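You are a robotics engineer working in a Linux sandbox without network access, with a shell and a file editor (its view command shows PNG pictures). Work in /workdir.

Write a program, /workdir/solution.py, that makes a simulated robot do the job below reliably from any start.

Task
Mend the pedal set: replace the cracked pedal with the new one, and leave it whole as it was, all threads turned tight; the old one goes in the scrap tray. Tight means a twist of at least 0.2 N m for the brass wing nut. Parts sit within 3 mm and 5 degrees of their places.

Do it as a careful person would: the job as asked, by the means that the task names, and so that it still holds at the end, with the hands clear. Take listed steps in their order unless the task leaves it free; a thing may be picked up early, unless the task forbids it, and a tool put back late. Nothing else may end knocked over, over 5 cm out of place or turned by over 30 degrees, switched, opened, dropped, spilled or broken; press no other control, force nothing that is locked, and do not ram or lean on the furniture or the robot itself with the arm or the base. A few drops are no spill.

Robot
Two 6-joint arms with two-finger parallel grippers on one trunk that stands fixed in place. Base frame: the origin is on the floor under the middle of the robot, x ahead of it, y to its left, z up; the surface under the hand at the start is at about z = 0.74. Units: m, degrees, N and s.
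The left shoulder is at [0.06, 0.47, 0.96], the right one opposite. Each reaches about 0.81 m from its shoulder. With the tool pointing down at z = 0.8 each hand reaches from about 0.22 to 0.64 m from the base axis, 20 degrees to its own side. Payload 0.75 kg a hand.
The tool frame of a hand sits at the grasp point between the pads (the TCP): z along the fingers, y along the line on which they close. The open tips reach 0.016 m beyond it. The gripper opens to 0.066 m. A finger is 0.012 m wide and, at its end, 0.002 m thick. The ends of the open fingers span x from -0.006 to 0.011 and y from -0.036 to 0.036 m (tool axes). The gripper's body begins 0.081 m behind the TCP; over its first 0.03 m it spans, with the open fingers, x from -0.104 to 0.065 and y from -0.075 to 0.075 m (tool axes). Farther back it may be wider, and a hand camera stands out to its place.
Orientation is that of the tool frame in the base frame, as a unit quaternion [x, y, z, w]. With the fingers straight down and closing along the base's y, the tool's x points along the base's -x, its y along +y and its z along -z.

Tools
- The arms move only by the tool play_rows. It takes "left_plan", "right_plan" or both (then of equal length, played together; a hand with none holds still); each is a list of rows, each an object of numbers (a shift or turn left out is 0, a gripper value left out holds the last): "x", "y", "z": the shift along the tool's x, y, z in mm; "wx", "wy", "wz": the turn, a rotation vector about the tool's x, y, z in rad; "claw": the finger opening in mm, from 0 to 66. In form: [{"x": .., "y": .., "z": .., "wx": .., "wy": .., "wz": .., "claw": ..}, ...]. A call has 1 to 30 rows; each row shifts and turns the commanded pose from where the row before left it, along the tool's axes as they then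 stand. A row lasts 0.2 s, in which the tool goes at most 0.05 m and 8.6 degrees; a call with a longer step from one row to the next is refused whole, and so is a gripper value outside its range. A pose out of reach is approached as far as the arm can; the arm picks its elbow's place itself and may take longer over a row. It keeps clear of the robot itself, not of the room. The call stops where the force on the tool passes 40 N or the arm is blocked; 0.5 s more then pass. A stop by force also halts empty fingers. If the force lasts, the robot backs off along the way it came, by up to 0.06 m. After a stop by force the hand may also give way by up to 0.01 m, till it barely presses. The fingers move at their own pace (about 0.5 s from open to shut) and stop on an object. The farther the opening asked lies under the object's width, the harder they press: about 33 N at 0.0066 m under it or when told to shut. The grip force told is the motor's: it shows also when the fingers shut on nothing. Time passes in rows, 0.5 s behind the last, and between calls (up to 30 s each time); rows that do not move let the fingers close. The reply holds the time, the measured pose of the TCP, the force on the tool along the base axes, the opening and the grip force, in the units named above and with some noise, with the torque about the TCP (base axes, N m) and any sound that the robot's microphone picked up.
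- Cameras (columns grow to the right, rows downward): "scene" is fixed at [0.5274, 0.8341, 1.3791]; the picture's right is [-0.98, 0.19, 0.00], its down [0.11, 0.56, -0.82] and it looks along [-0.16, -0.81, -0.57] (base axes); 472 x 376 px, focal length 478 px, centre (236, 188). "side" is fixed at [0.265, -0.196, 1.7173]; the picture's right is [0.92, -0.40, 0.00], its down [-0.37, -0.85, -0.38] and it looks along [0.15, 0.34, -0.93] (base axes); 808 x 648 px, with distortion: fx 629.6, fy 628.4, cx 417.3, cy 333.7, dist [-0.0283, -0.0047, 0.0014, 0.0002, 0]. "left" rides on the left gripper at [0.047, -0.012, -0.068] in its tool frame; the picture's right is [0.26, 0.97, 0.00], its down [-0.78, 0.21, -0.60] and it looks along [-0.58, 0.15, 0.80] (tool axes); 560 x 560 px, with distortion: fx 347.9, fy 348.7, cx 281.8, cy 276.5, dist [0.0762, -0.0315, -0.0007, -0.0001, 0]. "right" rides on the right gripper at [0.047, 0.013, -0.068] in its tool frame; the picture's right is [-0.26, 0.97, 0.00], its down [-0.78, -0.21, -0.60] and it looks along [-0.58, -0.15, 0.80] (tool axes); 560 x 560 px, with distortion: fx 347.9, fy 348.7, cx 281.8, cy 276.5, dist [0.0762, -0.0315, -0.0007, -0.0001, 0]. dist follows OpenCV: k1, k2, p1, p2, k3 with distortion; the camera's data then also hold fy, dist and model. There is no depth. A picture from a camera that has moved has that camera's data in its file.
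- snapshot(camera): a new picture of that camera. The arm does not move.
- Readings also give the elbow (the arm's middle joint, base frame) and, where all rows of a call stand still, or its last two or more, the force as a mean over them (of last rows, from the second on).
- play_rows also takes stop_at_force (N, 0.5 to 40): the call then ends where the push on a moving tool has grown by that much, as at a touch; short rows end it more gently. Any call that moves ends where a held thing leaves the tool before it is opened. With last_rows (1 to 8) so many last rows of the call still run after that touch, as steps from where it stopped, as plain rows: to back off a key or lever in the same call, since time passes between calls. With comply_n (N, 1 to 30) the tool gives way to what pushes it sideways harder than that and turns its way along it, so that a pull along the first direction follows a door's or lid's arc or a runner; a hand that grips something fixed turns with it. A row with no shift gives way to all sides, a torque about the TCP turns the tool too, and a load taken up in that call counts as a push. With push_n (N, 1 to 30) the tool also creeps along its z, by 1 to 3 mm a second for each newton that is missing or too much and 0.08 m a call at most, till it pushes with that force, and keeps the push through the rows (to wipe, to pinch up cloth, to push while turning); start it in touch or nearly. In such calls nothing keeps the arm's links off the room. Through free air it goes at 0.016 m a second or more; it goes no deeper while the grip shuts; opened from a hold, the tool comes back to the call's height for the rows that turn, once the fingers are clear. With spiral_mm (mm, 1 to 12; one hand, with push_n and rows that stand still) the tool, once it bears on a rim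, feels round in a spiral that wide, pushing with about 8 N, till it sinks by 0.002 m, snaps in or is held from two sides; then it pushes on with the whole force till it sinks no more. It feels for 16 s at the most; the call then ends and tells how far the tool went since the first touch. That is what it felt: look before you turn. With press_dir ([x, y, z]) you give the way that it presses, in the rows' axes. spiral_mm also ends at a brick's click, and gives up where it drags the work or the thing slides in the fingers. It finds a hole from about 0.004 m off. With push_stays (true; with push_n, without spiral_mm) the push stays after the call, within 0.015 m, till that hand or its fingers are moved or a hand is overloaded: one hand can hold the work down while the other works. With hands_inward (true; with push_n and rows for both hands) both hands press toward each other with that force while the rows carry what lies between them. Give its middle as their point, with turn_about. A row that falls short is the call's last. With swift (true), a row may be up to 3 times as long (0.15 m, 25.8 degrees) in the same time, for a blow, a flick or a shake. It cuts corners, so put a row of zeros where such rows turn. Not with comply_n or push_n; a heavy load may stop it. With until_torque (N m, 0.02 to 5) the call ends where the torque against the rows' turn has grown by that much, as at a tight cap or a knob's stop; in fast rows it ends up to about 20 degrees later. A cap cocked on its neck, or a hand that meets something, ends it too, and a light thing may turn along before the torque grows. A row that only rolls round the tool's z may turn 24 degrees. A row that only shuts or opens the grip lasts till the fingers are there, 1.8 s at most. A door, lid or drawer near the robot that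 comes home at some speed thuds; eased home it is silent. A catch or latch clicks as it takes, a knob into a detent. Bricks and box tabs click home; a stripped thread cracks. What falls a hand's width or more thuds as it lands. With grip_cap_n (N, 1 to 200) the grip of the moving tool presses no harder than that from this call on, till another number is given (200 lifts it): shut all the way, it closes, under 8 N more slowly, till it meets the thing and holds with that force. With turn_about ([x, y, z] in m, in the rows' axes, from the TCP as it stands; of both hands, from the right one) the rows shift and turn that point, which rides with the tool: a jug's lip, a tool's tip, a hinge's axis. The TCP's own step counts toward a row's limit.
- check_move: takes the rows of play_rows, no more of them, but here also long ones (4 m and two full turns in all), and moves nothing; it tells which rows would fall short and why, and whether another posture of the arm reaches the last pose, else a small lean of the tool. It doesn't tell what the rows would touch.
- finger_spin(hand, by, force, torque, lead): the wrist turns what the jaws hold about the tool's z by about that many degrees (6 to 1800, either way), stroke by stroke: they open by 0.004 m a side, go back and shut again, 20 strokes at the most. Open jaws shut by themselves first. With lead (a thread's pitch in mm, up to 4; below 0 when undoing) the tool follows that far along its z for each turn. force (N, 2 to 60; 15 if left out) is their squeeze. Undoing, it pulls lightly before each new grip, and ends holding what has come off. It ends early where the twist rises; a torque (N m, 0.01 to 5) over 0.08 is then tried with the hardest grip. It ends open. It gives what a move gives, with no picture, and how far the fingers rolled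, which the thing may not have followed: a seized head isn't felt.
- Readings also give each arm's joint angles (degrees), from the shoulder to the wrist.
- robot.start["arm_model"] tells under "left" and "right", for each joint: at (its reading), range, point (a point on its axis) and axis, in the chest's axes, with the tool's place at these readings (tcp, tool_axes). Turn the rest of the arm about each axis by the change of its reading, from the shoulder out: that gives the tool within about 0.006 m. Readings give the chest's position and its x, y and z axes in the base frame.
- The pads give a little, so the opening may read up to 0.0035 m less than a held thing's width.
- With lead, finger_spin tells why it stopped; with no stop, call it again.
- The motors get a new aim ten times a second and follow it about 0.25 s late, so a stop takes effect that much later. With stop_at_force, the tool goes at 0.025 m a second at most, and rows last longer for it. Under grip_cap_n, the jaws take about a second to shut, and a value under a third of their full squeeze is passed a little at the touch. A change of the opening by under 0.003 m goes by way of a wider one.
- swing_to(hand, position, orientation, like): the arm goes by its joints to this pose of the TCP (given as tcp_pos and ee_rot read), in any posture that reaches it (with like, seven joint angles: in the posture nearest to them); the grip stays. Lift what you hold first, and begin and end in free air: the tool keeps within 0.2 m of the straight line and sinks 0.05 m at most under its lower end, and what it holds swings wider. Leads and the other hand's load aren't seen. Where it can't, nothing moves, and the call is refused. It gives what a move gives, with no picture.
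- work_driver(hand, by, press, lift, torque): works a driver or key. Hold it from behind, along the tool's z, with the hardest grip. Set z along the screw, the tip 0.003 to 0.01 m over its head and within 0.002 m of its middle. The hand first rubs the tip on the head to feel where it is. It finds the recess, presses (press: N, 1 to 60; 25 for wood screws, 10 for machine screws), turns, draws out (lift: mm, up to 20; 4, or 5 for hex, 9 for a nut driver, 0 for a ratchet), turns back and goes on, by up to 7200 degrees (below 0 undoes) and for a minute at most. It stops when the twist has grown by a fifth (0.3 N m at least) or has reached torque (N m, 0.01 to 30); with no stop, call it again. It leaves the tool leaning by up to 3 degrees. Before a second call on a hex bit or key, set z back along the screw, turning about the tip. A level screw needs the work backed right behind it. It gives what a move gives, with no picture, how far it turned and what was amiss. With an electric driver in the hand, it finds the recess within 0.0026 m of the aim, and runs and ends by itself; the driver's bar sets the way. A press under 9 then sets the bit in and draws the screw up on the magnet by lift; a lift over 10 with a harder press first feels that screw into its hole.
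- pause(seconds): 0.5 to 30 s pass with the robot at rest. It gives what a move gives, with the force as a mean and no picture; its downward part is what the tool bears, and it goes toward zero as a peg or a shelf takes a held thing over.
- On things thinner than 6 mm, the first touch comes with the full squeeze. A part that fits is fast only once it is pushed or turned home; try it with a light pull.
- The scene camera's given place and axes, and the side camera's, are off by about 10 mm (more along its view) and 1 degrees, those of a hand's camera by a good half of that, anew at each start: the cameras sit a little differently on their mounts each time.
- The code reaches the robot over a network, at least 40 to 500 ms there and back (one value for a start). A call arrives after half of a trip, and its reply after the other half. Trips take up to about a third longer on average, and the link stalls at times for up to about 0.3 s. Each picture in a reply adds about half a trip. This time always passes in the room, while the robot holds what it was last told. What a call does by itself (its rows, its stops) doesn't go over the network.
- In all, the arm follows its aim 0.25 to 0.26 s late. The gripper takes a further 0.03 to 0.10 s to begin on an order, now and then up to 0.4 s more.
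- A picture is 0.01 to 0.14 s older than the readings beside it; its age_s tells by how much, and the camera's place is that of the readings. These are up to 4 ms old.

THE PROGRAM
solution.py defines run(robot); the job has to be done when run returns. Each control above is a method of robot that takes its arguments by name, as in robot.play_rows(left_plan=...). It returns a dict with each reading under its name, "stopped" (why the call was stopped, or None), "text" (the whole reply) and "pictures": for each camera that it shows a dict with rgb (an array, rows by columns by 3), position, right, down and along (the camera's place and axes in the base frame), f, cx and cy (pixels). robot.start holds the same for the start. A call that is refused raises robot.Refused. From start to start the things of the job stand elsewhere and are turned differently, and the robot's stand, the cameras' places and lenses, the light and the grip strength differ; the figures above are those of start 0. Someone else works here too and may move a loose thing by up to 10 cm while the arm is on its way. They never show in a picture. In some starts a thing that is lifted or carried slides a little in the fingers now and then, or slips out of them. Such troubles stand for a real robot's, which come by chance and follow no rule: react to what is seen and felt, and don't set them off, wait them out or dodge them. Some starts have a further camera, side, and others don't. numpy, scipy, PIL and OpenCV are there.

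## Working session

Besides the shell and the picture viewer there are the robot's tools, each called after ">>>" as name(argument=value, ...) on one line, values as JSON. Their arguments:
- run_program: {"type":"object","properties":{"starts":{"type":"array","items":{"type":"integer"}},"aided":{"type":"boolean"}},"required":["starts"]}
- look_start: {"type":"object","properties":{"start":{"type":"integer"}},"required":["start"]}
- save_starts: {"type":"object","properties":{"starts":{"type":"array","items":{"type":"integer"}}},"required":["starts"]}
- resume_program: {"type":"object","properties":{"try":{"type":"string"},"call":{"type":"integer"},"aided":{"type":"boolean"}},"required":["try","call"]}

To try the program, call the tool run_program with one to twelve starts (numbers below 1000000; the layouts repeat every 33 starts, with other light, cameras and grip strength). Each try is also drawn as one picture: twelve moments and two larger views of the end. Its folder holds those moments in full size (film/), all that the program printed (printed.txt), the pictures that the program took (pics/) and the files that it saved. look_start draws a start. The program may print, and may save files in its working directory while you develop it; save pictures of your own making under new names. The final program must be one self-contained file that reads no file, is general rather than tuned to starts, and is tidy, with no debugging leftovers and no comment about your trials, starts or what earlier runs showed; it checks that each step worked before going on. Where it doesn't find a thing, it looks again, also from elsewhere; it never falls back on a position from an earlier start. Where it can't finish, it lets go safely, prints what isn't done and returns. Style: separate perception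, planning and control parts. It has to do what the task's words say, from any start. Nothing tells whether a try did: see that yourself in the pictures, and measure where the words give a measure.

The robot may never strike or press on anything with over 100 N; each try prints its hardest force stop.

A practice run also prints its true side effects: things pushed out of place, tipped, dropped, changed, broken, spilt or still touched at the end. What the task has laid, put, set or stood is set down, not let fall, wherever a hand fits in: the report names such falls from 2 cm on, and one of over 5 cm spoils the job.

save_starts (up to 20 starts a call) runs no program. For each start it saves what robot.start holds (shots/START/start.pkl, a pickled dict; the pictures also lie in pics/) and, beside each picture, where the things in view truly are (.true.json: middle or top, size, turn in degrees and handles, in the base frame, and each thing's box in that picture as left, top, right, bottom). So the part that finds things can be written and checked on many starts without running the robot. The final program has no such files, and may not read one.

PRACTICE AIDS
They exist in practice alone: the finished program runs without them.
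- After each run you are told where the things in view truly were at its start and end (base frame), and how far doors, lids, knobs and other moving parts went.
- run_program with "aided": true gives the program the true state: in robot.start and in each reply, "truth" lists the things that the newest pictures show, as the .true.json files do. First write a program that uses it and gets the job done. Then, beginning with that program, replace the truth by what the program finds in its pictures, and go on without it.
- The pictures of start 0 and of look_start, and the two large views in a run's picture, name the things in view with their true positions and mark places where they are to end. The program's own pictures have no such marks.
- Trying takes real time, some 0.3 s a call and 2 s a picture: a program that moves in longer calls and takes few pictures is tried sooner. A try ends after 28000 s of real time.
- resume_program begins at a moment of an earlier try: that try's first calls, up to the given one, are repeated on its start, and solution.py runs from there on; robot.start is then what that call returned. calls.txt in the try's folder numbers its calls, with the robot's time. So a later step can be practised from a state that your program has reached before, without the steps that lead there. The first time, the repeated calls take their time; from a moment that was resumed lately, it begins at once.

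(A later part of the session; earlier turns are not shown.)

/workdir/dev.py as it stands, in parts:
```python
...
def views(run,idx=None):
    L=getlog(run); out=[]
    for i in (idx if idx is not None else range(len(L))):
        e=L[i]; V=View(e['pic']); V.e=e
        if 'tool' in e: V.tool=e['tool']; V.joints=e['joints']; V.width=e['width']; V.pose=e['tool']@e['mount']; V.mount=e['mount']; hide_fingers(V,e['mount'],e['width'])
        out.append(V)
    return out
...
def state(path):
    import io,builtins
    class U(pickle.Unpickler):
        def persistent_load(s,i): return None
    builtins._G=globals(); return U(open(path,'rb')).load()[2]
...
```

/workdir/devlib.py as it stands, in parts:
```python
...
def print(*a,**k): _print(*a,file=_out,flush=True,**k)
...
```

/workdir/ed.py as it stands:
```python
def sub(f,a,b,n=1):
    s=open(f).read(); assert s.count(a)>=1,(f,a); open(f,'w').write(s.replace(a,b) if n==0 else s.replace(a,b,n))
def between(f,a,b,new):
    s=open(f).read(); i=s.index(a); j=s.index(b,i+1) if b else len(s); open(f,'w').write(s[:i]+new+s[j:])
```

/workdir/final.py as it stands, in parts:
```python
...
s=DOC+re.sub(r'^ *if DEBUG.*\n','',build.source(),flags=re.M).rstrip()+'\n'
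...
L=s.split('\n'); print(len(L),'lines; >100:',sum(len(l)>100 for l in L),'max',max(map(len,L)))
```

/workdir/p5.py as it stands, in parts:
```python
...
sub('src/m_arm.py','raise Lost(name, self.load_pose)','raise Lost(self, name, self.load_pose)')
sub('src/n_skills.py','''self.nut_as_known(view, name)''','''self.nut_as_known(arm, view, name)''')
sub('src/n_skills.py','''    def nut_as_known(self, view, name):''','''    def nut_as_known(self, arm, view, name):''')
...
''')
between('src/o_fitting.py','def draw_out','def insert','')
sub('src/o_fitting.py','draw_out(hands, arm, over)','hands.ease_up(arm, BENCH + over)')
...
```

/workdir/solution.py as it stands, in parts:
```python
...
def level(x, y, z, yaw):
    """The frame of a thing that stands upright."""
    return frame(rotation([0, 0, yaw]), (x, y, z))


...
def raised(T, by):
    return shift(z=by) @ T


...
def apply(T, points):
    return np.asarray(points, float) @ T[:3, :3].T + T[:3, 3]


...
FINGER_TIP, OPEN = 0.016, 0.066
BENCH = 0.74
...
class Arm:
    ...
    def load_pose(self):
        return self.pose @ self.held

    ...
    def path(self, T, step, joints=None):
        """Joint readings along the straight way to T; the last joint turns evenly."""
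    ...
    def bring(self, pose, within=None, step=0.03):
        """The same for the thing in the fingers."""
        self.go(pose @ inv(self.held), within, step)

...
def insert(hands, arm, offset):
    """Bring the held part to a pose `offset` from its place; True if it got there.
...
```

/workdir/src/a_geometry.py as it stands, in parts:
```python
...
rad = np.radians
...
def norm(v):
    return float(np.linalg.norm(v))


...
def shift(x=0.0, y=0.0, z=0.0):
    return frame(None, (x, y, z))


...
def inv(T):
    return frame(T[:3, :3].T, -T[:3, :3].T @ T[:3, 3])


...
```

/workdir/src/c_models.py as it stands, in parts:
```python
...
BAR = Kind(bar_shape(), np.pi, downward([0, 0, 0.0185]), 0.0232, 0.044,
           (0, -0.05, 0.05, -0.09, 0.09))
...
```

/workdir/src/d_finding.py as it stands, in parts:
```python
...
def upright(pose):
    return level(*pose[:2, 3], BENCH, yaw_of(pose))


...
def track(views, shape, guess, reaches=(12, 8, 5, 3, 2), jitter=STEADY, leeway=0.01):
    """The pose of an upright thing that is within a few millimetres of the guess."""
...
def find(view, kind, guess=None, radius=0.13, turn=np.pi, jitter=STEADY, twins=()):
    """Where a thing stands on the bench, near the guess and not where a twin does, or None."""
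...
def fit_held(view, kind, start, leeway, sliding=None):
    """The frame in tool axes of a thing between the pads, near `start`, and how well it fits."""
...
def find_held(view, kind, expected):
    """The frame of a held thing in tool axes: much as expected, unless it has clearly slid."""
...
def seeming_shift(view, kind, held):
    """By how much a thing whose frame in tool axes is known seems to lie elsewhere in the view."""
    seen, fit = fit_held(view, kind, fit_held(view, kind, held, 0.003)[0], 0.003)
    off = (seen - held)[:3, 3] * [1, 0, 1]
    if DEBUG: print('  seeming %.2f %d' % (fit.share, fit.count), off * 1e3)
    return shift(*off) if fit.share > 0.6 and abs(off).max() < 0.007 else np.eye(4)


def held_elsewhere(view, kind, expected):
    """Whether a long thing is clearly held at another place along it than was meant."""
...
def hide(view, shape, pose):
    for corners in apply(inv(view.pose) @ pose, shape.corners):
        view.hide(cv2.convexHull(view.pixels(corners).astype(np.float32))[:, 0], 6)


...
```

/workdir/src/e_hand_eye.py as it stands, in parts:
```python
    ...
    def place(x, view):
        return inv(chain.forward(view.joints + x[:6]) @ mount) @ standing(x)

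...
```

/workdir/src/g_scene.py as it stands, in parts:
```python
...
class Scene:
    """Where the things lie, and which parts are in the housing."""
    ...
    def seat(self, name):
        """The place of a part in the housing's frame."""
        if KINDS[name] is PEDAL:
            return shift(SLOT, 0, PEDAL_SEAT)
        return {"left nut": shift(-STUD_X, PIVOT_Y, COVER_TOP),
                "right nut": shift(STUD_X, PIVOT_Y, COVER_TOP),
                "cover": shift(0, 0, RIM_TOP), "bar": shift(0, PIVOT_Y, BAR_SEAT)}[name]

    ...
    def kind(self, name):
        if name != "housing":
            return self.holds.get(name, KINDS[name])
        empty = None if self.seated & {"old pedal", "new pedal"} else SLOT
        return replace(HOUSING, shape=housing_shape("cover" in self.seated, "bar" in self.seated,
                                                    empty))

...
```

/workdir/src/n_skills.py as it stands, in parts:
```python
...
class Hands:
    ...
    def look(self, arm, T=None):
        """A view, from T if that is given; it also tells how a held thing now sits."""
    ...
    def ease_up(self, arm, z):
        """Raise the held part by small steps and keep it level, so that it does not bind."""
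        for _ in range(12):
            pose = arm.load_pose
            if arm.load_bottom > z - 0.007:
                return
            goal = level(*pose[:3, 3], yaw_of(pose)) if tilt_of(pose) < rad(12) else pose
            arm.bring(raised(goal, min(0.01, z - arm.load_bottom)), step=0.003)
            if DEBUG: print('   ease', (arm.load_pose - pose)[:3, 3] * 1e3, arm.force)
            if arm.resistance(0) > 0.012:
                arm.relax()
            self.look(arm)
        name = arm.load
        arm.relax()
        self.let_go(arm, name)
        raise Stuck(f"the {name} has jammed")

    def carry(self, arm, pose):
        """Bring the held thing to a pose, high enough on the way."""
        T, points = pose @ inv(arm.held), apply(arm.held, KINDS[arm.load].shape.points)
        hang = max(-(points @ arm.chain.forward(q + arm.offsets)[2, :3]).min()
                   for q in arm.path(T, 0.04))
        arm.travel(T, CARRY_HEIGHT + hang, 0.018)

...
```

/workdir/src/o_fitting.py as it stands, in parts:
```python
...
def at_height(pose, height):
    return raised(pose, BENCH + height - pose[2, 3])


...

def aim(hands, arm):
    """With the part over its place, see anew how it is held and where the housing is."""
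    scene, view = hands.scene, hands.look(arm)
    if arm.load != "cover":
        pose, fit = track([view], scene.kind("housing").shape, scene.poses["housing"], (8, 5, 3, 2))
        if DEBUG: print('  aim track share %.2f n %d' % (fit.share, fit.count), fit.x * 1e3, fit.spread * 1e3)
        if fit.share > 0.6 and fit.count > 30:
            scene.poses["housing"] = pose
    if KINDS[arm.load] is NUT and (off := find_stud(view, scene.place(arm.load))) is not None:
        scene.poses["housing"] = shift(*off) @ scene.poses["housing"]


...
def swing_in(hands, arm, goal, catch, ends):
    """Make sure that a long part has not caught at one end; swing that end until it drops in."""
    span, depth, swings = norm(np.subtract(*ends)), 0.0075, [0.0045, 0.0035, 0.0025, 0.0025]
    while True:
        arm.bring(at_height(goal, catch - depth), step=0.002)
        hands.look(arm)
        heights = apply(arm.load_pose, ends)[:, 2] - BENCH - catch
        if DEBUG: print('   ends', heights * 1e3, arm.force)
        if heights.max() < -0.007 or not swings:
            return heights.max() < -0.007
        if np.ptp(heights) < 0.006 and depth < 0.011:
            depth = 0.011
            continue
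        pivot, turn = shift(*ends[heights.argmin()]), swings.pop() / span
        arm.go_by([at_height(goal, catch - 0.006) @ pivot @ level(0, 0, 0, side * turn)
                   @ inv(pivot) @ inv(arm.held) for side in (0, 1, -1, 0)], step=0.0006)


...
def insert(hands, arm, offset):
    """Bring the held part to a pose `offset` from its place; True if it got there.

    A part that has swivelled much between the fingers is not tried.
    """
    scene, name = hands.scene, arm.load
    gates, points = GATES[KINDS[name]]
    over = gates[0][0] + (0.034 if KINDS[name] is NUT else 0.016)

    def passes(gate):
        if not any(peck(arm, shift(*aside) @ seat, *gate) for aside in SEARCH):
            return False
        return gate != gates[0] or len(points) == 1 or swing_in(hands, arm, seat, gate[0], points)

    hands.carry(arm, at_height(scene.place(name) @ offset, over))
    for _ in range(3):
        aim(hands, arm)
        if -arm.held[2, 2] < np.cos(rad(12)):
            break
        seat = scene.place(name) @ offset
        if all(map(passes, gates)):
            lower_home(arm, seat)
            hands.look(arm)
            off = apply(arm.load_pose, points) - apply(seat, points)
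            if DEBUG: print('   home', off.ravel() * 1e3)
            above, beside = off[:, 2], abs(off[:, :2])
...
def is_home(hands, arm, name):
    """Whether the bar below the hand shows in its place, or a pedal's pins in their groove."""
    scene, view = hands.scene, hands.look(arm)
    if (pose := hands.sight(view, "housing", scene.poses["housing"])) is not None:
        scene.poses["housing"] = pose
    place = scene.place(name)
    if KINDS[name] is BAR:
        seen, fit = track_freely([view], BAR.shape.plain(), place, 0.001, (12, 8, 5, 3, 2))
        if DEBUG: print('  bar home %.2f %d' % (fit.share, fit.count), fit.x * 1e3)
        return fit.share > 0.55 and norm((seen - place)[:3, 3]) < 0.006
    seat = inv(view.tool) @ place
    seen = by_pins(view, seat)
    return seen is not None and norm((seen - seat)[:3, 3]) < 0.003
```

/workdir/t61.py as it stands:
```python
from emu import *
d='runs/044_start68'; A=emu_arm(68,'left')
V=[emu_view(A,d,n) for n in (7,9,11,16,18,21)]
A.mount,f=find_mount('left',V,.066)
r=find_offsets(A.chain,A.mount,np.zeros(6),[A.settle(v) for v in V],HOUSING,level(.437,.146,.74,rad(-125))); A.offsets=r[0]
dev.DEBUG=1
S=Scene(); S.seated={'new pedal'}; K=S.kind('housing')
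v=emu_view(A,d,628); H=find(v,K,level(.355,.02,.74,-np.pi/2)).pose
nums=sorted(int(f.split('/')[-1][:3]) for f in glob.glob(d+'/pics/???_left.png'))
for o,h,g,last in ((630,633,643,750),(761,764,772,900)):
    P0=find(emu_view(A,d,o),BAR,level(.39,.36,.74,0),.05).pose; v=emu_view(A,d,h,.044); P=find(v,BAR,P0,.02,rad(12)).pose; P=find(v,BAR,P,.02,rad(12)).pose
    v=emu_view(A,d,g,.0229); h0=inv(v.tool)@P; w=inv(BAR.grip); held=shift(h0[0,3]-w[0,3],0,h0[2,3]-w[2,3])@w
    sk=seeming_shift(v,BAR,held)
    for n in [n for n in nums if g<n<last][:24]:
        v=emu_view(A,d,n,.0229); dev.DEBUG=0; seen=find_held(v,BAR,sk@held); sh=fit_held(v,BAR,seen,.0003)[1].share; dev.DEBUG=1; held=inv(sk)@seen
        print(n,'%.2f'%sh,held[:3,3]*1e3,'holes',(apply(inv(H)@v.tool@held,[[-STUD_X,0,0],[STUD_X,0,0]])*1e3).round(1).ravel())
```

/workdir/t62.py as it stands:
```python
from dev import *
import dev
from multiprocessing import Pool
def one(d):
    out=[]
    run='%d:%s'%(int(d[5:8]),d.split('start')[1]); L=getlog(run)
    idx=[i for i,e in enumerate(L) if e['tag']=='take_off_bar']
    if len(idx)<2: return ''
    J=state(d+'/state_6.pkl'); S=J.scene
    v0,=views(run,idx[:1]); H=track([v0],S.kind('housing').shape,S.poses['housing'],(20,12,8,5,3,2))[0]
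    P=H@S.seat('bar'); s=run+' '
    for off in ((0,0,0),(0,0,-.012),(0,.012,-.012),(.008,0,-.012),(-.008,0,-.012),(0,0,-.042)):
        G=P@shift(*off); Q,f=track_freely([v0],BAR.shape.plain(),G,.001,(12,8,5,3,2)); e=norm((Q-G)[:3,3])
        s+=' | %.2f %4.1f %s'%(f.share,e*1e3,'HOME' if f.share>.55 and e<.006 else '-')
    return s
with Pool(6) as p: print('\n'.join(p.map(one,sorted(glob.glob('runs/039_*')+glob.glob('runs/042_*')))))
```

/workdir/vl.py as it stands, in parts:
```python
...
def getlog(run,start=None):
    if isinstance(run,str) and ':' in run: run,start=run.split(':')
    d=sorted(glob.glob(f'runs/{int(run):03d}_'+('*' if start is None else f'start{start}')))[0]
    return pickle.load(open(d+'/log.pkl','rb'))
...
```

```bash
cd /workdir && python3 - <<'EOF'
from ed import *
sub('src/o_fitting.py','''    span, depth, swings = norm(np.subtract(*ends)), 0.0075, [0.0045, 0.0035, 0.0025, 0.0025]
    while True:''','''    span, depth, swings = norm(np.subtract(*ends)), 0.0075, [0.0045, 0.0035, 0.0025, 0.0025]
    at_first = arm.held
    while True:''')
sub('src/o_fitting.py','''        if heights.max() < -0.007 or not swings:''','''        if heights.max() < -0.007 or not swings or pushed_up(arm, at_first):''')
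sub('src/o_fitting.py','''def aim(hands, arm):''','''def pushed_up(arm, held):
    """Whether the part has been pushed up between the fingers since its frame was `held`."""
    return arm.held[2, 3] < held[2, 3] - 0.007


def aim(hands, arm):''')
sub('src/o_fitting.py','''    A part that has swivelled much between the fingers is not tried.''','''    A part that has swivelled or been pushed up between the fingers is not tried any further.''')
sub('src/o_fitting.py','''    hands.carry(arm, at_height(scene.place(name) @ offset, over))
    for _ in range(3):
        aim(hands, arm)
        if -arm.held[2, 2] < np.cos(rad(12)):''','''    at_first = arm.held
    hands.carry(arm, at_height(scene.place(name) @ offset, over))
    for _ in range(3):
        aim(hands, arm)
        if -arm.held[2, 2] < np.cos(rad(12)) or pushed_up(arm, at_first):''')
EOF
sed -i 's/G,.001,(12,8,5,3,2)/G,.003,(12,8,5,3,2)/' t62.py; python3 t62.py 2>&1 | tail -30
cat > t63.py <<'EOF'
from dev import *
import dev
from multiprocessing import Pool
def one(d):
    run='%d:%s'%(int(d[5:8]),d.split('start')[1]); L=getlog(run)
    idx=[i for i,e in enumerate(L) if e['tag']=='put_in_bar']
    shut=[i for i in idx if .02<L[i]['width']<.026]
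    if not shut or shut!=list(range(shut[0],shut[-1]+1)): return run+' skip'
    S=Scene(); S.seated={'new pedal'}; K=S.kind('housing')
    hv,g,*rest=views(run,[shut[0]-1]+shut)
    w=inv(BAR.grip); P=find(hv,BAR,upright(g.tool@w),.02,rad(12)).pose; P=find(hv,BAR,P,.02,rad(12)).pose
    h0=inv(g.tool)@P; h0=shift(h0[0,3]-w[0,3],0,h0[2,3]-w[2,3])@w
    v=views(run,idx[:1])[0]; H=find(v,K,state(d+'/state_6.pkl').scene.poses['housing'],.13,rad(80)).pose
    sk=seeming_shift(g,BAR,h0); s=run.ljust(7)+' skew %5.1f %5.1f'%tuple(sk[[0,2],3]*1e3)
    for skew in (np.eye(4),sk):
        held=h0; H2=None
        for v in views(run,shut[1:]):
            seen=find_held(v,BAR,skew@held); held=inv(skew)@seen
            if H2 is None and norm((v.tool-H)[:2,3])<.04:
                hide(v,BAR.shape,v.tool@seen); H2,f=track([v],K.shape,H,(8,5,3,2)); H2=H2 if f.share>.6 and f.count>30 else H
        off=(inv(H2@S.seat('bar'))@v.tool@held)[:3,3]*1e3
        s+=' | moved %5.1f %5.1f home %5.1f %5.1f %5.1f'%(*(held-h0)[[0,2],3]*1e3,*off)
    return s+' n=%d'%len(shut)
with Pool(6) as p: print('\n'.join(p.map(one,sorted(glob.glob('runs/039_*')+glob.glob('runs/042_*')))))
EOF
python3 t63.py 2>&1 | tail -30
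```

```text
39:33  | 0.94  4.2 HOME | 1.00  9.0 - | 0.34  1.6 - | 1.00 11.8 - | 0.82 11.8 - | 0.41  6.6 -
39:34  | 0.99  1.2 HOME | 1.00 10.2 - | 0.34  2.9 - | 0.98 11.5 - | 0.78  7.3 - | 0.39  0.4 -
39:35  | 0.99  0.4 HOME | 0.86  7.6 - | 0.36  0.9 - | 0.99 11.1 - | 0.80  7.5 - | 0.40  0.9 -
39:36  | 0.97  1.3 HOME | 0.99  9.3 - | 0.34  1.8 - | 0.99 10.2 - | 0.78  6.9 - | 0.40  0.7 -
39:37  | 0.98  0.8 HOME | 1.00 11.1 - | 0.32  1.2 - | 0.98 11.3 - | 0.78  7.8 - | 0.41  0.4 -
39:38  | 0.99  1.3 HOME | 0.98 12.3 - | 0.27  2.1 - | 0.99 14.8 - | 0.82 14.7 - | 0.40  0.8 -
39:39  | 0.99  0.7 HOME | 0.98 11.3 - | 0.32  2.0 - | 0.98 13.8 - | 0.81 13.6 - | 0.39  0.2 -
39:40  | 0.99  1.3 HOME | 1.00 10.4 - | 0.30  0.7 - | 1.00 11.8 - | 0.80  7.8 - | 0.40  0.4 -
39:41  | 0.99  1.2 HOME | 0.85 13.1 - | 0.34  1.5 - | 1.00 14.9 - | 0.82 14.7 - | 0.40  0.4 -
39:42  | 0.99  1.6 HOME | 0.85  6.4 - | 0.32  0.9 - | 0.96  9.4 - | 0.81  6.0 - | 0.31  0.9 -
39:43  | 0.98  2.7 HOME | 0.98 13.8 - | 0.27  0.9 - | 0.96 16.2 - | 0.78 15.9 - | 0.38  0.2 -
39:44  | 0.98  0.5 HOME | 0.99 12.1 - | 0.33  4.1 - | 0.83 12.4 - | 0.98 14.4 - | 0.38  1.0 -
42:117  | 0.99  0.5 HOME | 1.00  9.9 - | 0.30  1.7 - | 1.00  9.7 - | 0.82  6.7 - | 0.45  7.3 -
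42:150  | 1.00  1.7 HOME | 1.00  9.4 - | 0.37  1.4 - | 0.99  9.7 - | 0.80  6.5 - | 0.37  0.9 -
42:57  | 1.00  2.2 HOME | 0.85  7.6 - | 0.28  1.9 - | 0.97  9.6 - | 0.80  6.3 - | 0.32  0.8 -
42:58  | 0.99  1.2 HOME | 0.98 10.2 - | 0.35  0.8 - | 0.98 11.9 - | 0.76  8.0 - | 0.32  0.2 -
42:59  | 0.95  2.0 HOME | 0.95  8.7 - | 0.28  0.6 - | 0.95  9.7 - | 0.78  6.1 - | 0.32  1.7 -
42:60  | 0.99  1.6 HOME | 0.98 10.5 - | 0.25  4.5 - | 0.81 13.0 - | 0.98 13.4 - | 0.40  2.2 -
42:61  | 0.98  1.5 HOME | 0.82  9.0 - | 0.31  0.6 - | 0.98 12.6 - | 0.78  9.0 - | 0.40  0.4 -
42:62  | 0.98  0.5 HOME | 0.89 12.5 - | 0.33  1.1 - | 1.00 14.1 - | 0.82 14.0 - | 0.40  0.7 -
42:63  | 0.98  1.0 HOME | 0.99 12.4 - | 0.28  1.5 - | 0.99 14.5 - | 0.82 14.2 - | 0.39  0.1 -
42:64  | 1.00  0.7 HOME | 0.86 12.7 - | 0.35  2.0 - | 1.00 14.5 - | 0.82 14.2 - | 0.40  0.8 -
42:65  | 0.99  1.3 HOME | 0.99  9.4 - | 0.20  3.7 - | 0.82  5.8 HOME | 0.99  9.2 - | 0.57  4.8 HOME
42:84  | 0.99  0.7 HOME | 0.99 11.7 - | 0.33  1.5 - | 0.99 14.2 - | 0.82 12.2 - | 0.40  0.3 -
multiprocessing.pool.RemoteTraceback: 
"""
Traceback (most recent call last):
  File "/workdir/t63.py", line 13, in one
    v=views(run,idx[:1])[0]; H=find(v,K,state(d+'/state_6.pkl').scene.poses['housing'],.13,rad(80)).pose
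                               ^^^^^^^^^^^^^^^^^^^^^^^^^^^^^^^^^^^^^^^^^^^^^^^^^^^^^^^^^^^^^^^^^^^^^^^^^
AttributeError: 'NoneType' object has no attribute 'pose'
"""

The above exception was the direct cause of the following exception:

Traceback (most recent call last):
  File "/workdir/t63.py", line 24, in <module>
    with Pool(6) as p: print('\n'.join(p.map(one,sorted(glob.glob('runs/039_*')+glob.glob('runs/042_*')))))
                                       ~~~~~^^^^^^^^^^^^^^^^^^^^^^^^^^^^^^^^^^^^^^^^^^^^^^^^^^^^^^^^^^^^^
AttributeError: 'NoneType' object has no attribute 'pose'
```

```bash
cd /workdir && python3 - <<'EOF'
from ed import *
sub('src/o_fitting.py','''place, 0.001, (12, 8, 5, 3, 2))''','''place, 0.003, (12, 8, 5, 3, 2))''')
sub('src/o_fitting.py','''fit.share > 0.55 and norm((seen - place)[:3, 3]) < 0.006''','''fit.share > 0.65 and norm((seen - place)[:3, 3]) < 0.007''')
sub('t63.py','''v=views(run,idx[:1])[0]; H=find(v,K,state(d+'/state_6.pkl').scene.poses['housing'],.13,rad(80)).pose''','''H=state(d+'/state_6.pkl').scene.poses['housing']
    for v in views(run,idx[:2]):
        if (f:=find(v,K,H,.13,rad(80))): H=f.pose; break''')
sub('t63.py','def one(d):','''def one(d):
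    try: return two(d)
    except Exception as e: return d+' '+repr(e)
def two(d):''')
EOF
python3 t63.py 2>&1 | tail -30
```

```text
39:33   skew  -1.2  -0.4 | moved  -0.4  -0.7 home  -0.6   0.2  -1.5 | moved   0.2  -0.2 home  -0.0   0.2  -2.0 n=5
39:34   skew  -0.3  -0.0 | moved   0.3  -0.8 home   0.2  -0.3   0.7 | moved   0.5  -0.8 home  -0.0  -0.3   0.6 n=6
39:35   skew  -0.1   1.7 | moved   0.2   1.2 home   0.8  -0.4   0.8 | moved   0.3  -0.5 home   0.7  -0.4   2.5 n=5
39:36   skew  -0.9  -0.5 | moved  -0.4  -0.8 home   0.2  -0.2  -0.2 | moved   0.1  -0.3 home  -0.2  -0.2  -0.7 n=5
39:37   skew  -1.1   0.1 | moved  -0.2  -0.3 home  -1.1  -0.5   0.2 | moved   0.3  -0.4 home  -0.6  -0.5   0.3 n=5
39:38   skew  -1.0   0.5 | moved  -0.3   0.1 home  -0.7  -0.5   0.5 | moved   0.2  -0.4 home  -1.2  -0.5   0.9 n=5
39:39   skew  -1.4   0.5 | moved  -0.3   0.3 home  -0.6  -0.7   0.4 | moved   0.4  -0.2 home   0.1  -0.7   0.8 n=5
39:40   skew  -1.2   1.1 | moved  -0.2   0.4 home   0.6  -0.2   0.4 | moved   0.5  -0.7 home  -0.1  -0.1   1.5 n=6
39:41   skew  -1.5  -0.3 | moved  -0.2  -0.4 home   1.1   0.5   0.7 | moved   0.7  -0.1 home   2.0   0.5   0.4 n=6
39:42   skew  -2.9   2.3 | moved  -1.0   1.9 home   1.1   0.7  -0.2 | moved   0.1  -0.3 home   0.1   0.7   2.0 n=6
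39:43   skew  -1.4   0.9 | moved  -0.5   0.4 home   0.9  -1.2   1.5 | moved   0.1  -0.4 home   0.3  -1.1   2.3 n=5
39:44   skew  -1.7   0.1 | moved  -0.7  -0.1 home  -0.3  -0.4   0.8 | moved   0.3  -0.1 home   0.7  -0.4   0.8 n=5
42:117  skew  -1.1   1.2 | moved  -0.1   0.5 home  -0.1   0.3   0.4 | moved   0.3  -0.7 home   0.3   0.2   1.5 n=5
42:150 skip
42:57 skip
42:58   skew  -0.2   0.1 | moved   0.4  -0.4 home  -0.3  -0.3   0.1 | moved   0.5  -0.5 home  -0.4  -0.3   0.2 n=6
42:59   skew  -1.4  -0.7 | moved  -0.9   0.3 home  -0.6  -0.5  -0.8 | moved  -0.5   1.1 home  -0.3  -0.5  -1.7 n=6
42:60   skew  -0.9   0.3 | moved  -0.2  -0.1 home   0.0   0.9  -0.2 | moved   0.3  -0.3 home   0.4   0.8   0.0 n=5
42:61   skew  -2.3  -0.0 | moved  -0.8  -0.5 home   0.6  -0.4   0.8 | moved   0.3  -0.3 home   1.6  -0.5   0.6 n=5
42:62   skew  -1.7  -0.4 | moved  -0.6  -0.7 home  -0.6  -0.3   0.6 | moved   0.4  -0.2 home   0.4  -0.3   0.2 n=6
42:63   skew  -2.0   1.3 | moved  -0.6   0.8 home  -0.7  -1.0   0.7 | moved   0.3  -0.4 home  -1.7  -1.0   1.9 n=5
42:64 skip
42:65   skew  -3.3   2.8 | moved  -0.8   2.3 home  -1.1  -0.7  -1.2 | moved   0.1  -0.0 home  -0.3  -0.7   1.2 n=5
42:84   skew  -1.1   0.7 | moved   0.0   3.2 home  -0.4   0.2  -0.0 | moved   0.5   2.6 home  -1.0   0.2   0.6 n=5
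```

```bash
cd /workdir && python3 - <<'EOF'
from ed import *
between('src/d_finding.py','def seeming_shift(','def held_elsewhere(','''def seeming_shift(view, kind, held):
    """By how much a long thing seems to lie off the frame at which it has just been grasped.

    Seen at a slant, its place along the tool's x is unsure; its height is as sure as the grasp's.
    """
    seen, fit = fit_held(view, kind, fit_held(view, kind, held, 0.003)[0], 0.003)
    off = (seen - held)[:3, 3]
    if DEBUG: print('  seeming %.2f %d' % (fit.share, fit.count), off * 1e3)
    return shift(off[0], 0, off[2] / 2) if fit.share > 0.6 and abs(off).max() < 0.007 else np.eye(4)


''')
EOF
python3 t63.py 2>&1 | tail -30; python3 t61.py | awk 'NR<8 || (NR>22 && NR<30)' | cut -c1-160; python3 final.py; diff final_v2.py solution.py
```

```text
39:33   skew  -1.2  -0.2 | moved  -0.4  -0.7 home  -0.6   0.2  -1.5 | moved   0.2  -0.4 home  -0.0   0.2  -1.8 n=5
39:34   skew  -0.3  -0.0 | moved   0.3  -0.8 home   0.2  -0.3   0.7 | moved   0.5  -0.8 home  -0.0  -0.3   0.7 n=6
39:35   skew  -0.1   0.8 | moved   0.2   1.2 home   0.8  -0.4   0.8 | moved   0.3   0.4 home   0.7  -0.4   1.6 n=5
39:36   skew  -0.9  -0.2 | moved  -0.4  -0.8 home   0.2  -0.2  -0.2 | moved   0.1  -0.5 home  -0.3  -0.2  -0.4 n=5
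39:37   skew  -1.1   0.0 | moved  -0.2  -0.3 home  -1.1  -0.5   0.2 | moved   0.3  -0.4 home  -0.6  -0.5   0.3 n=5
39:38   skew  -1.0   0.2 | moved  -0.3   0.1 home  -0.7  -0.5   0.5 | moved   0.2  -0.1 home  -1.2  -0.5   0.7 n=5
39:39   skew  -1.4   0.3 | moved  -0.3   0.3 home  -0.6  -0.7   0.4 | moved   0.4   0.1 home   0.1  -0.7   0.6 n=5
39:40   skew  -1.2   0.5 | moved  -0.2   0.4 home   0.6  -0.2   0.4 | moved   0.5  -0.1 home  -0.1  -0.1   1.0 n=6
39:41   skew  -1.5  -0.1 | moved  -0.2  -0.4 home   1.1   0.5   0.7 | moved   0.7  -0.2 home   2.0   0.6   0.5 n=6
39:42   skew  -2.9   1.2 | moved  -1.0   1.9 home   1.1   0.7  -0.2 | moved   0.1   0.9 home   0.0   0.7   0.8 n=6
39:43   skew  -1.4   0.4 | moved  -0.5   0.4 home   0.9  -1.2   1.5 | moved   0.1   0.0 home   0.3  -1.1   1.9 n=5
39:44   skew  -1.7   0.0 | moved  -0.7  -0.1 home  -0.3  -0.4   0.8 | moved   0.3  -0.1 home   0.7  -0.4   0.8 n=5
42:117  skew  -1.1   0.6 | moved  -0.1   0.5 home  -0.1   0.3   0.4 | moved   0.3  -0.1 home   0.3   0.2   0.9 n=5
42:150 skip
42:57 skip
42:58   skew  -0.2   0.0 | moved   0.4  -0.4 home  -0.3  -0.3   0.1 | moved   0.6  -0.4 home  -0.4  -0.3   0.1 n=6
42:59   skew  -1.4  -0.3 | moved  -0.9   0.3 home  -0.6  -0.5  -0.8 | moved  -0.5   0.8 home  -0.3  -0.5  -1.3 n=6
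42:60   skew  -0.9   0.1 | moved  -0.2  -0.1 home   0.0   0.9  -0.2 | moved   0.3  -0.1 home   0.4   0.8  -0.2 n=5
42:61   skew  -2.3  -0.0 | moved  -0.8  -0.5 home   0.6  -0.4   0.8 | moved   0.3  -0.4 home   1.6  -0.5   0.7 n=5
42:62   skew  -1.7  -0.2 | moved  -0.6  -0.7 home  -0.6  -0.3   0.6 | moved   0.4  -0.4 home   0.4  -0.3   0.4 n=6
42:63   skew  -2.0   0.6 | moved  -0.6   0.8 home  -0.7  -1.0   0.7 | moved   0.3   0.2 home  -1.7  -1.0   1.3 n=5
42:64 skip
42:65   skew  -3.3   1.4 | moved  -0.8   2.3 home  -1.1  -0.7  -1.2 | moved   0.0   1.4 home  -0.3  -0.7  -0.2 n=5
42:84   skew  -1.1   0.3 | moved   0.0   3.2 home  -0.4   0.2  -0.0 | moved   0.6   3.0 home  -1.0   0.2   0.2 n=5
  seeming 0.99 69 [-4.819  0.611  3.874]
645 0.94 [ 0.388  0.377 21.106] holes [-331.4  -67.8   93.7 -334.6  116.1   95.2]
648 0.97 [ 0.275  0.679 20.998] holes [ 96.7  18.6 104.3 -87.3  18.5 103.6]
657 0.97 [-0.169  0.904 21.017] holes [ 97.3  18.9  84.9 -86.7  18.6  84.5]
659 0.97 [-0.519  1.073 20.855] holes [ 97.8  18.8  84.6 -86.2  18.8  84.5]
662 0.97 [-0.897  1.197 20.321] holes [ 98.7  20.1  85.4 -85.3  20.8  84.6]
665 0.96 [-1.12   1.269 17.401] holes [ 98.8  20.   85.3 -85.2  20.7  85.2]
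  seeming 0.99 67 [-5.647  0.541  4.812]
774 0.93 [ 0.44   0.463 22.198] holes [-337.9  -62.9   91.8 -327.9  120.8   91.7]
776 0.94 [ 0.32   0.771 22.157] holes [-337.7  -61.8  100.4 -326.9  121.8  102.2]
779 0.97 [ 0.293  0.989 21.925] holes [104.9  20.7 102.5 -79.1  23.  103.5]
788 0.97 [ 0.176  1.143 21.85 ] holes [104.6  19.3  84.6 -79.4  20.5  85.5]
790 0.97 [ 0.025  1.256 21.765] holes [105.8  20.8  84.5 -78.2  21.6  85.2]
794 0.94 [-0.241  1.302 21.021] holes [106.9  21.6  85.8 -77.   22.5  85.2]
unused ['_', 'run']
2795 lines; >100: 0 max 100
883a884,893
> def seeming_shift(view, kind, held):
>     """By how much a long thing seems to lie off the frame at which it has just been grasped.
> 
>     Seen at a slant, its place along the tool's x is unsure; its height is as sure as the grasp's.
>     """
>     seen, fit = fit_held(view, kind, fit_held(view, kind, held, 0.003)[0], 0.003)
>     off = (seen - held)[:3, 3]
>     return shift(off[0], 0, off[2] / 2) if fit.share > 0.6 and abs(off).max() < 0.007 else np.eye(4)
> 
> 
1672a1683
>         self.skew = np.eye(4)           # from that frame to where the pictures put it
1707c1718
<         self.load = None
---
>         self.load, self.skew = None, np.eye(4)
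1904,1905c1915,1917
<             arm.held = find_held(view, self.scene.kind(arm.load), arm.held)
<             hide(view, KINDS[arm.load].shape, view.tool @ arm.held)
---
>             seen = find_held(view, self.scene.kind(arm.load), arm.skew @ arm.held)
>             arm.held = inv(arm.skew) @ seen
>             hide(view, KINDS[arm.load].shape, view.tool @ seen)
2139,2142c2151,2157
<         if (KINDS[name] is not NUT and name not in self.scene.seated
<                 and held_elsewhere(arm.look(), KINDS[name], arm.held)):
<             self.let_go(arm, name)
<             raise Retry(f"the {name} was moved as the fingers came")
---
>         if KINDS[name] is not NUT and name not in self.scene.seated:
>             view = arm.look()
>             if held_elsewhere(view, KINDS[name], arm.held):
>                 self.let_go(arm, name)
>                 raise Retry(f"the {name} was moved as the fingers came")
>             if KINDS[name] is BAR and lies_flat(self.scene.poses[name]):
>                 arm.skew = seeming_shift(view, BAR, arm.held)
2247a2263,2267
> def pushed_up(arm, held):
>     """Whether the part has been pushed up between the fingers since its frame was `held`."""
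>     return arm.held[2, 3] < held[2, 3] - 0.007
> 
> 
2280a2301
>     at_first = arm.held
2285c2306
<         if heights.max() < -0.007 or not swings:
---
>         if heights.max() < -0.007 or not swings or pushed_up(arm, at_first):
2313c2334
<     A part that has swivelled much between the fingers is not tried.
---
>     A part that has swivelled or been pushed up between the fingers is not tried any further.
2323a2345
>     at_first = arm.held
2327c2349
<         if -arm.held[2, 2] < np.cos(rad(12)):
---
>         if -arm.held[2, 2] < np.cos(rad(12)) or pushed_up(arm, at_first):
2343,2344c2365,2366
< def in_bearing(hands, arm, name):
<     """Whether the pins of a pedal below the hand show in the groove of the bearing blocks."""
---
> def is_home(hands, arm, name):
>     """Whether the bar below the hand shows in its place, or a pedal's pins in their groove."""
2348c2370,2374
<     seat = inv(view.tool) @ scene.place(name)
---
>     place = scene.place(name)
>     if KINDS[name] is BAR:
>         seen, fit = track_freely([view], BAR.shape.plain(), place, 0.003, (12, 8, 5, 3, 2))
>         return fit.share > 0.65 and norm((seen - place)[:3, 3]) < 0.007
>     seat = inv(view.tool) @ place
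2351,2352d2376
< 
< 
2727c2751
<         if KINDS[name] is PEDAL and not in_bearing(hands, arm, name):
---
>         if KINDS[name] in (PEDAL, BAR) and not is_home(hands, arm, name):
```

```bash
cd /workdir && grep -n "def hand_points" -A16 src/*.py | cut -d- -f3- ; grep -n "FINGER_TIP *[,=]" src/*.py | head -3; sed -n 205,222p src/c_models.py
```

```text
src/h_planning.py:17:def hand_points(width):
    """Points on the camera, the gripper's body and the fingers, in tool axes."""
    camera = [(x, y, z) for x, z in ((0.03, -0.055), (0.068, -0.05)) for y in (-0.035, 0.0, 0.035)]
    body = list(product(np.linspace(-0.104, 0.065, 6), np.linspace(-0.075, 0.075, 5), [-0.081]))
    zs = np.linspace(FINGER_TIP, -0.068, 9)
    out, *ends = (np.interp(-zs, (-FINGER_TIP, 0, 0.03, 0.06), values) for values in (
        (0.001, 0.009, 0.022, 0.035), (-0.005, -0.009, -0.02, -0.03), (0.008, 0.011, 0.018, 0.025)))
    return np.vstack([camera, body, *(np.c_[x, side * (width / 2 + out), zs]
                                      for side in (-1, 1) for x in ends)])


def lowest_of_body(T):
    return apply(T, hand_points(OPEN)[HAND_BODY])[:, 2].min()


def gap_to(points, things):
    """The least distance from the points to the solids of the things, up to 0.05 m."""
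src/c_models.py:10:FINGER_TIP, OPEN = 0.016, 0.066
src/h_planning.py:21:    zs = np.linspace(FINGER_TIP, -0.068, 9)
src/h_planning.py:22:    out, *ends = (np.interp(-zs, (-FINGER_TIP, 0, 0.03, 0.06), values) for values in (
    alongs: tuple = (0.0,)          # how far from that grip it may be held for sliding it


NUT = Kind(nut_shape(), np.pi, downward([0, 0, 0.0205]), 0.0122, 0.03)
WINGS = replace(NUT, width=0.036, opening=0.054)        # a nut held across the tips of its wings
PEDAL = Kind(pedal_shape(), 2 * np.pi, downward([0, -0.015, 0.018], -np.pi / 2), 0.0156, 0.036,
             (-0.06, 0, 0.055, 0.075, 0.095))
BAR = Kind(bar_shape(), np.pi, downward([0, 0, 0.0185]), 0.0232, 0.044,
           (0, -0.05, 0.05, -0.09, 0.09))
COVER = Kind(cover_shape(), 2 * np.pi, downward([0, 0, 0.036]), 0.0418, OPEN, (0, -0.025, 0.025))
HOUSING = Kind(housing_shape(), 2 * np.pi, shift(z=RIM_TOP) @ COVER.grip, 0.0418, OPEN)
TRAY = Kind(tray_shape(), np.pi)

# The nut's hub is an octagon, whose flats lie this far from the plane of the wings.
FLATS = rad(22.5)
```

```bash
cd /workdir && python3 - <<'EOF'
from ed import *
sub('src/n_skills.py','''        name = arm.load
        self.carry(arm, raised(pose, 0.03))
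        self.look(arm)
        arm.bring(raised(pose, 0.008), within=0.0015, step=0.01)
        arm.bring(raised(pose, -0.0005), step=0.003)
        if arm.load_pose[2, 3] - pose[2, 3] > 0.002:
            arm.bring(raised(pose, -0.0005), step=0.003)
''','''        """Set the held part down at a pose, or as near as the fingertips let it come."""
        name = arm.load
        self.carry(arm, raised(pose, 0.03))
        self.look(arm)
        tips = apply(pose @ inv(arm.held), [0, 0, FINGER_TIP])[2] - BENCH
        low = raised(pose, max(-0.002 - tips, 0))
        arm.bring(raised(low, 0.008), within=0.0015, step=0.01)
        arm.bring(raised(low, -0.0005), step=0.003)
        if arm.load_pose[2, 3] - low[2, 3] > 0.002:
            arm.bring(raised(low, -0.0005), step=0.003)
''')
EOF
python3 final.py && cp -r src src_bak10 && cp solution.py final_v3.py && python3 - <<'EOF'
import sys; sys.path.insert(0,'/workdir')
import solution as s, numpy as np
for K in (s.NUT,s.PEDAL,s.BAR,s.COVER):
    pose=s.level(.4,0,s.BENCH,0); held=s.inv(K.grip)
    print(s.apply(pose@s.inv(held),[0,0,s.FINGER_TIP])[2]-s.BENCH, s.apply(pose@s.inv(s.shift(0,0,-.016)@held),[0,0,s.FINGER_TIP])[2]-s.BENCH)
EOF
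python3 -m pyflakes solution.py
```

```text
unused ['_', 'run']
2798 lines; >100: 0 max 100
0.0044999999999999485 -0.011500000000000066
0.0020000000000000018 -0.014000000000000012
0.0024999999999999467 -0.013500000000000068
0.020000000000000018 0.0040000000000000036
python3.13: No module named pyflakes
```

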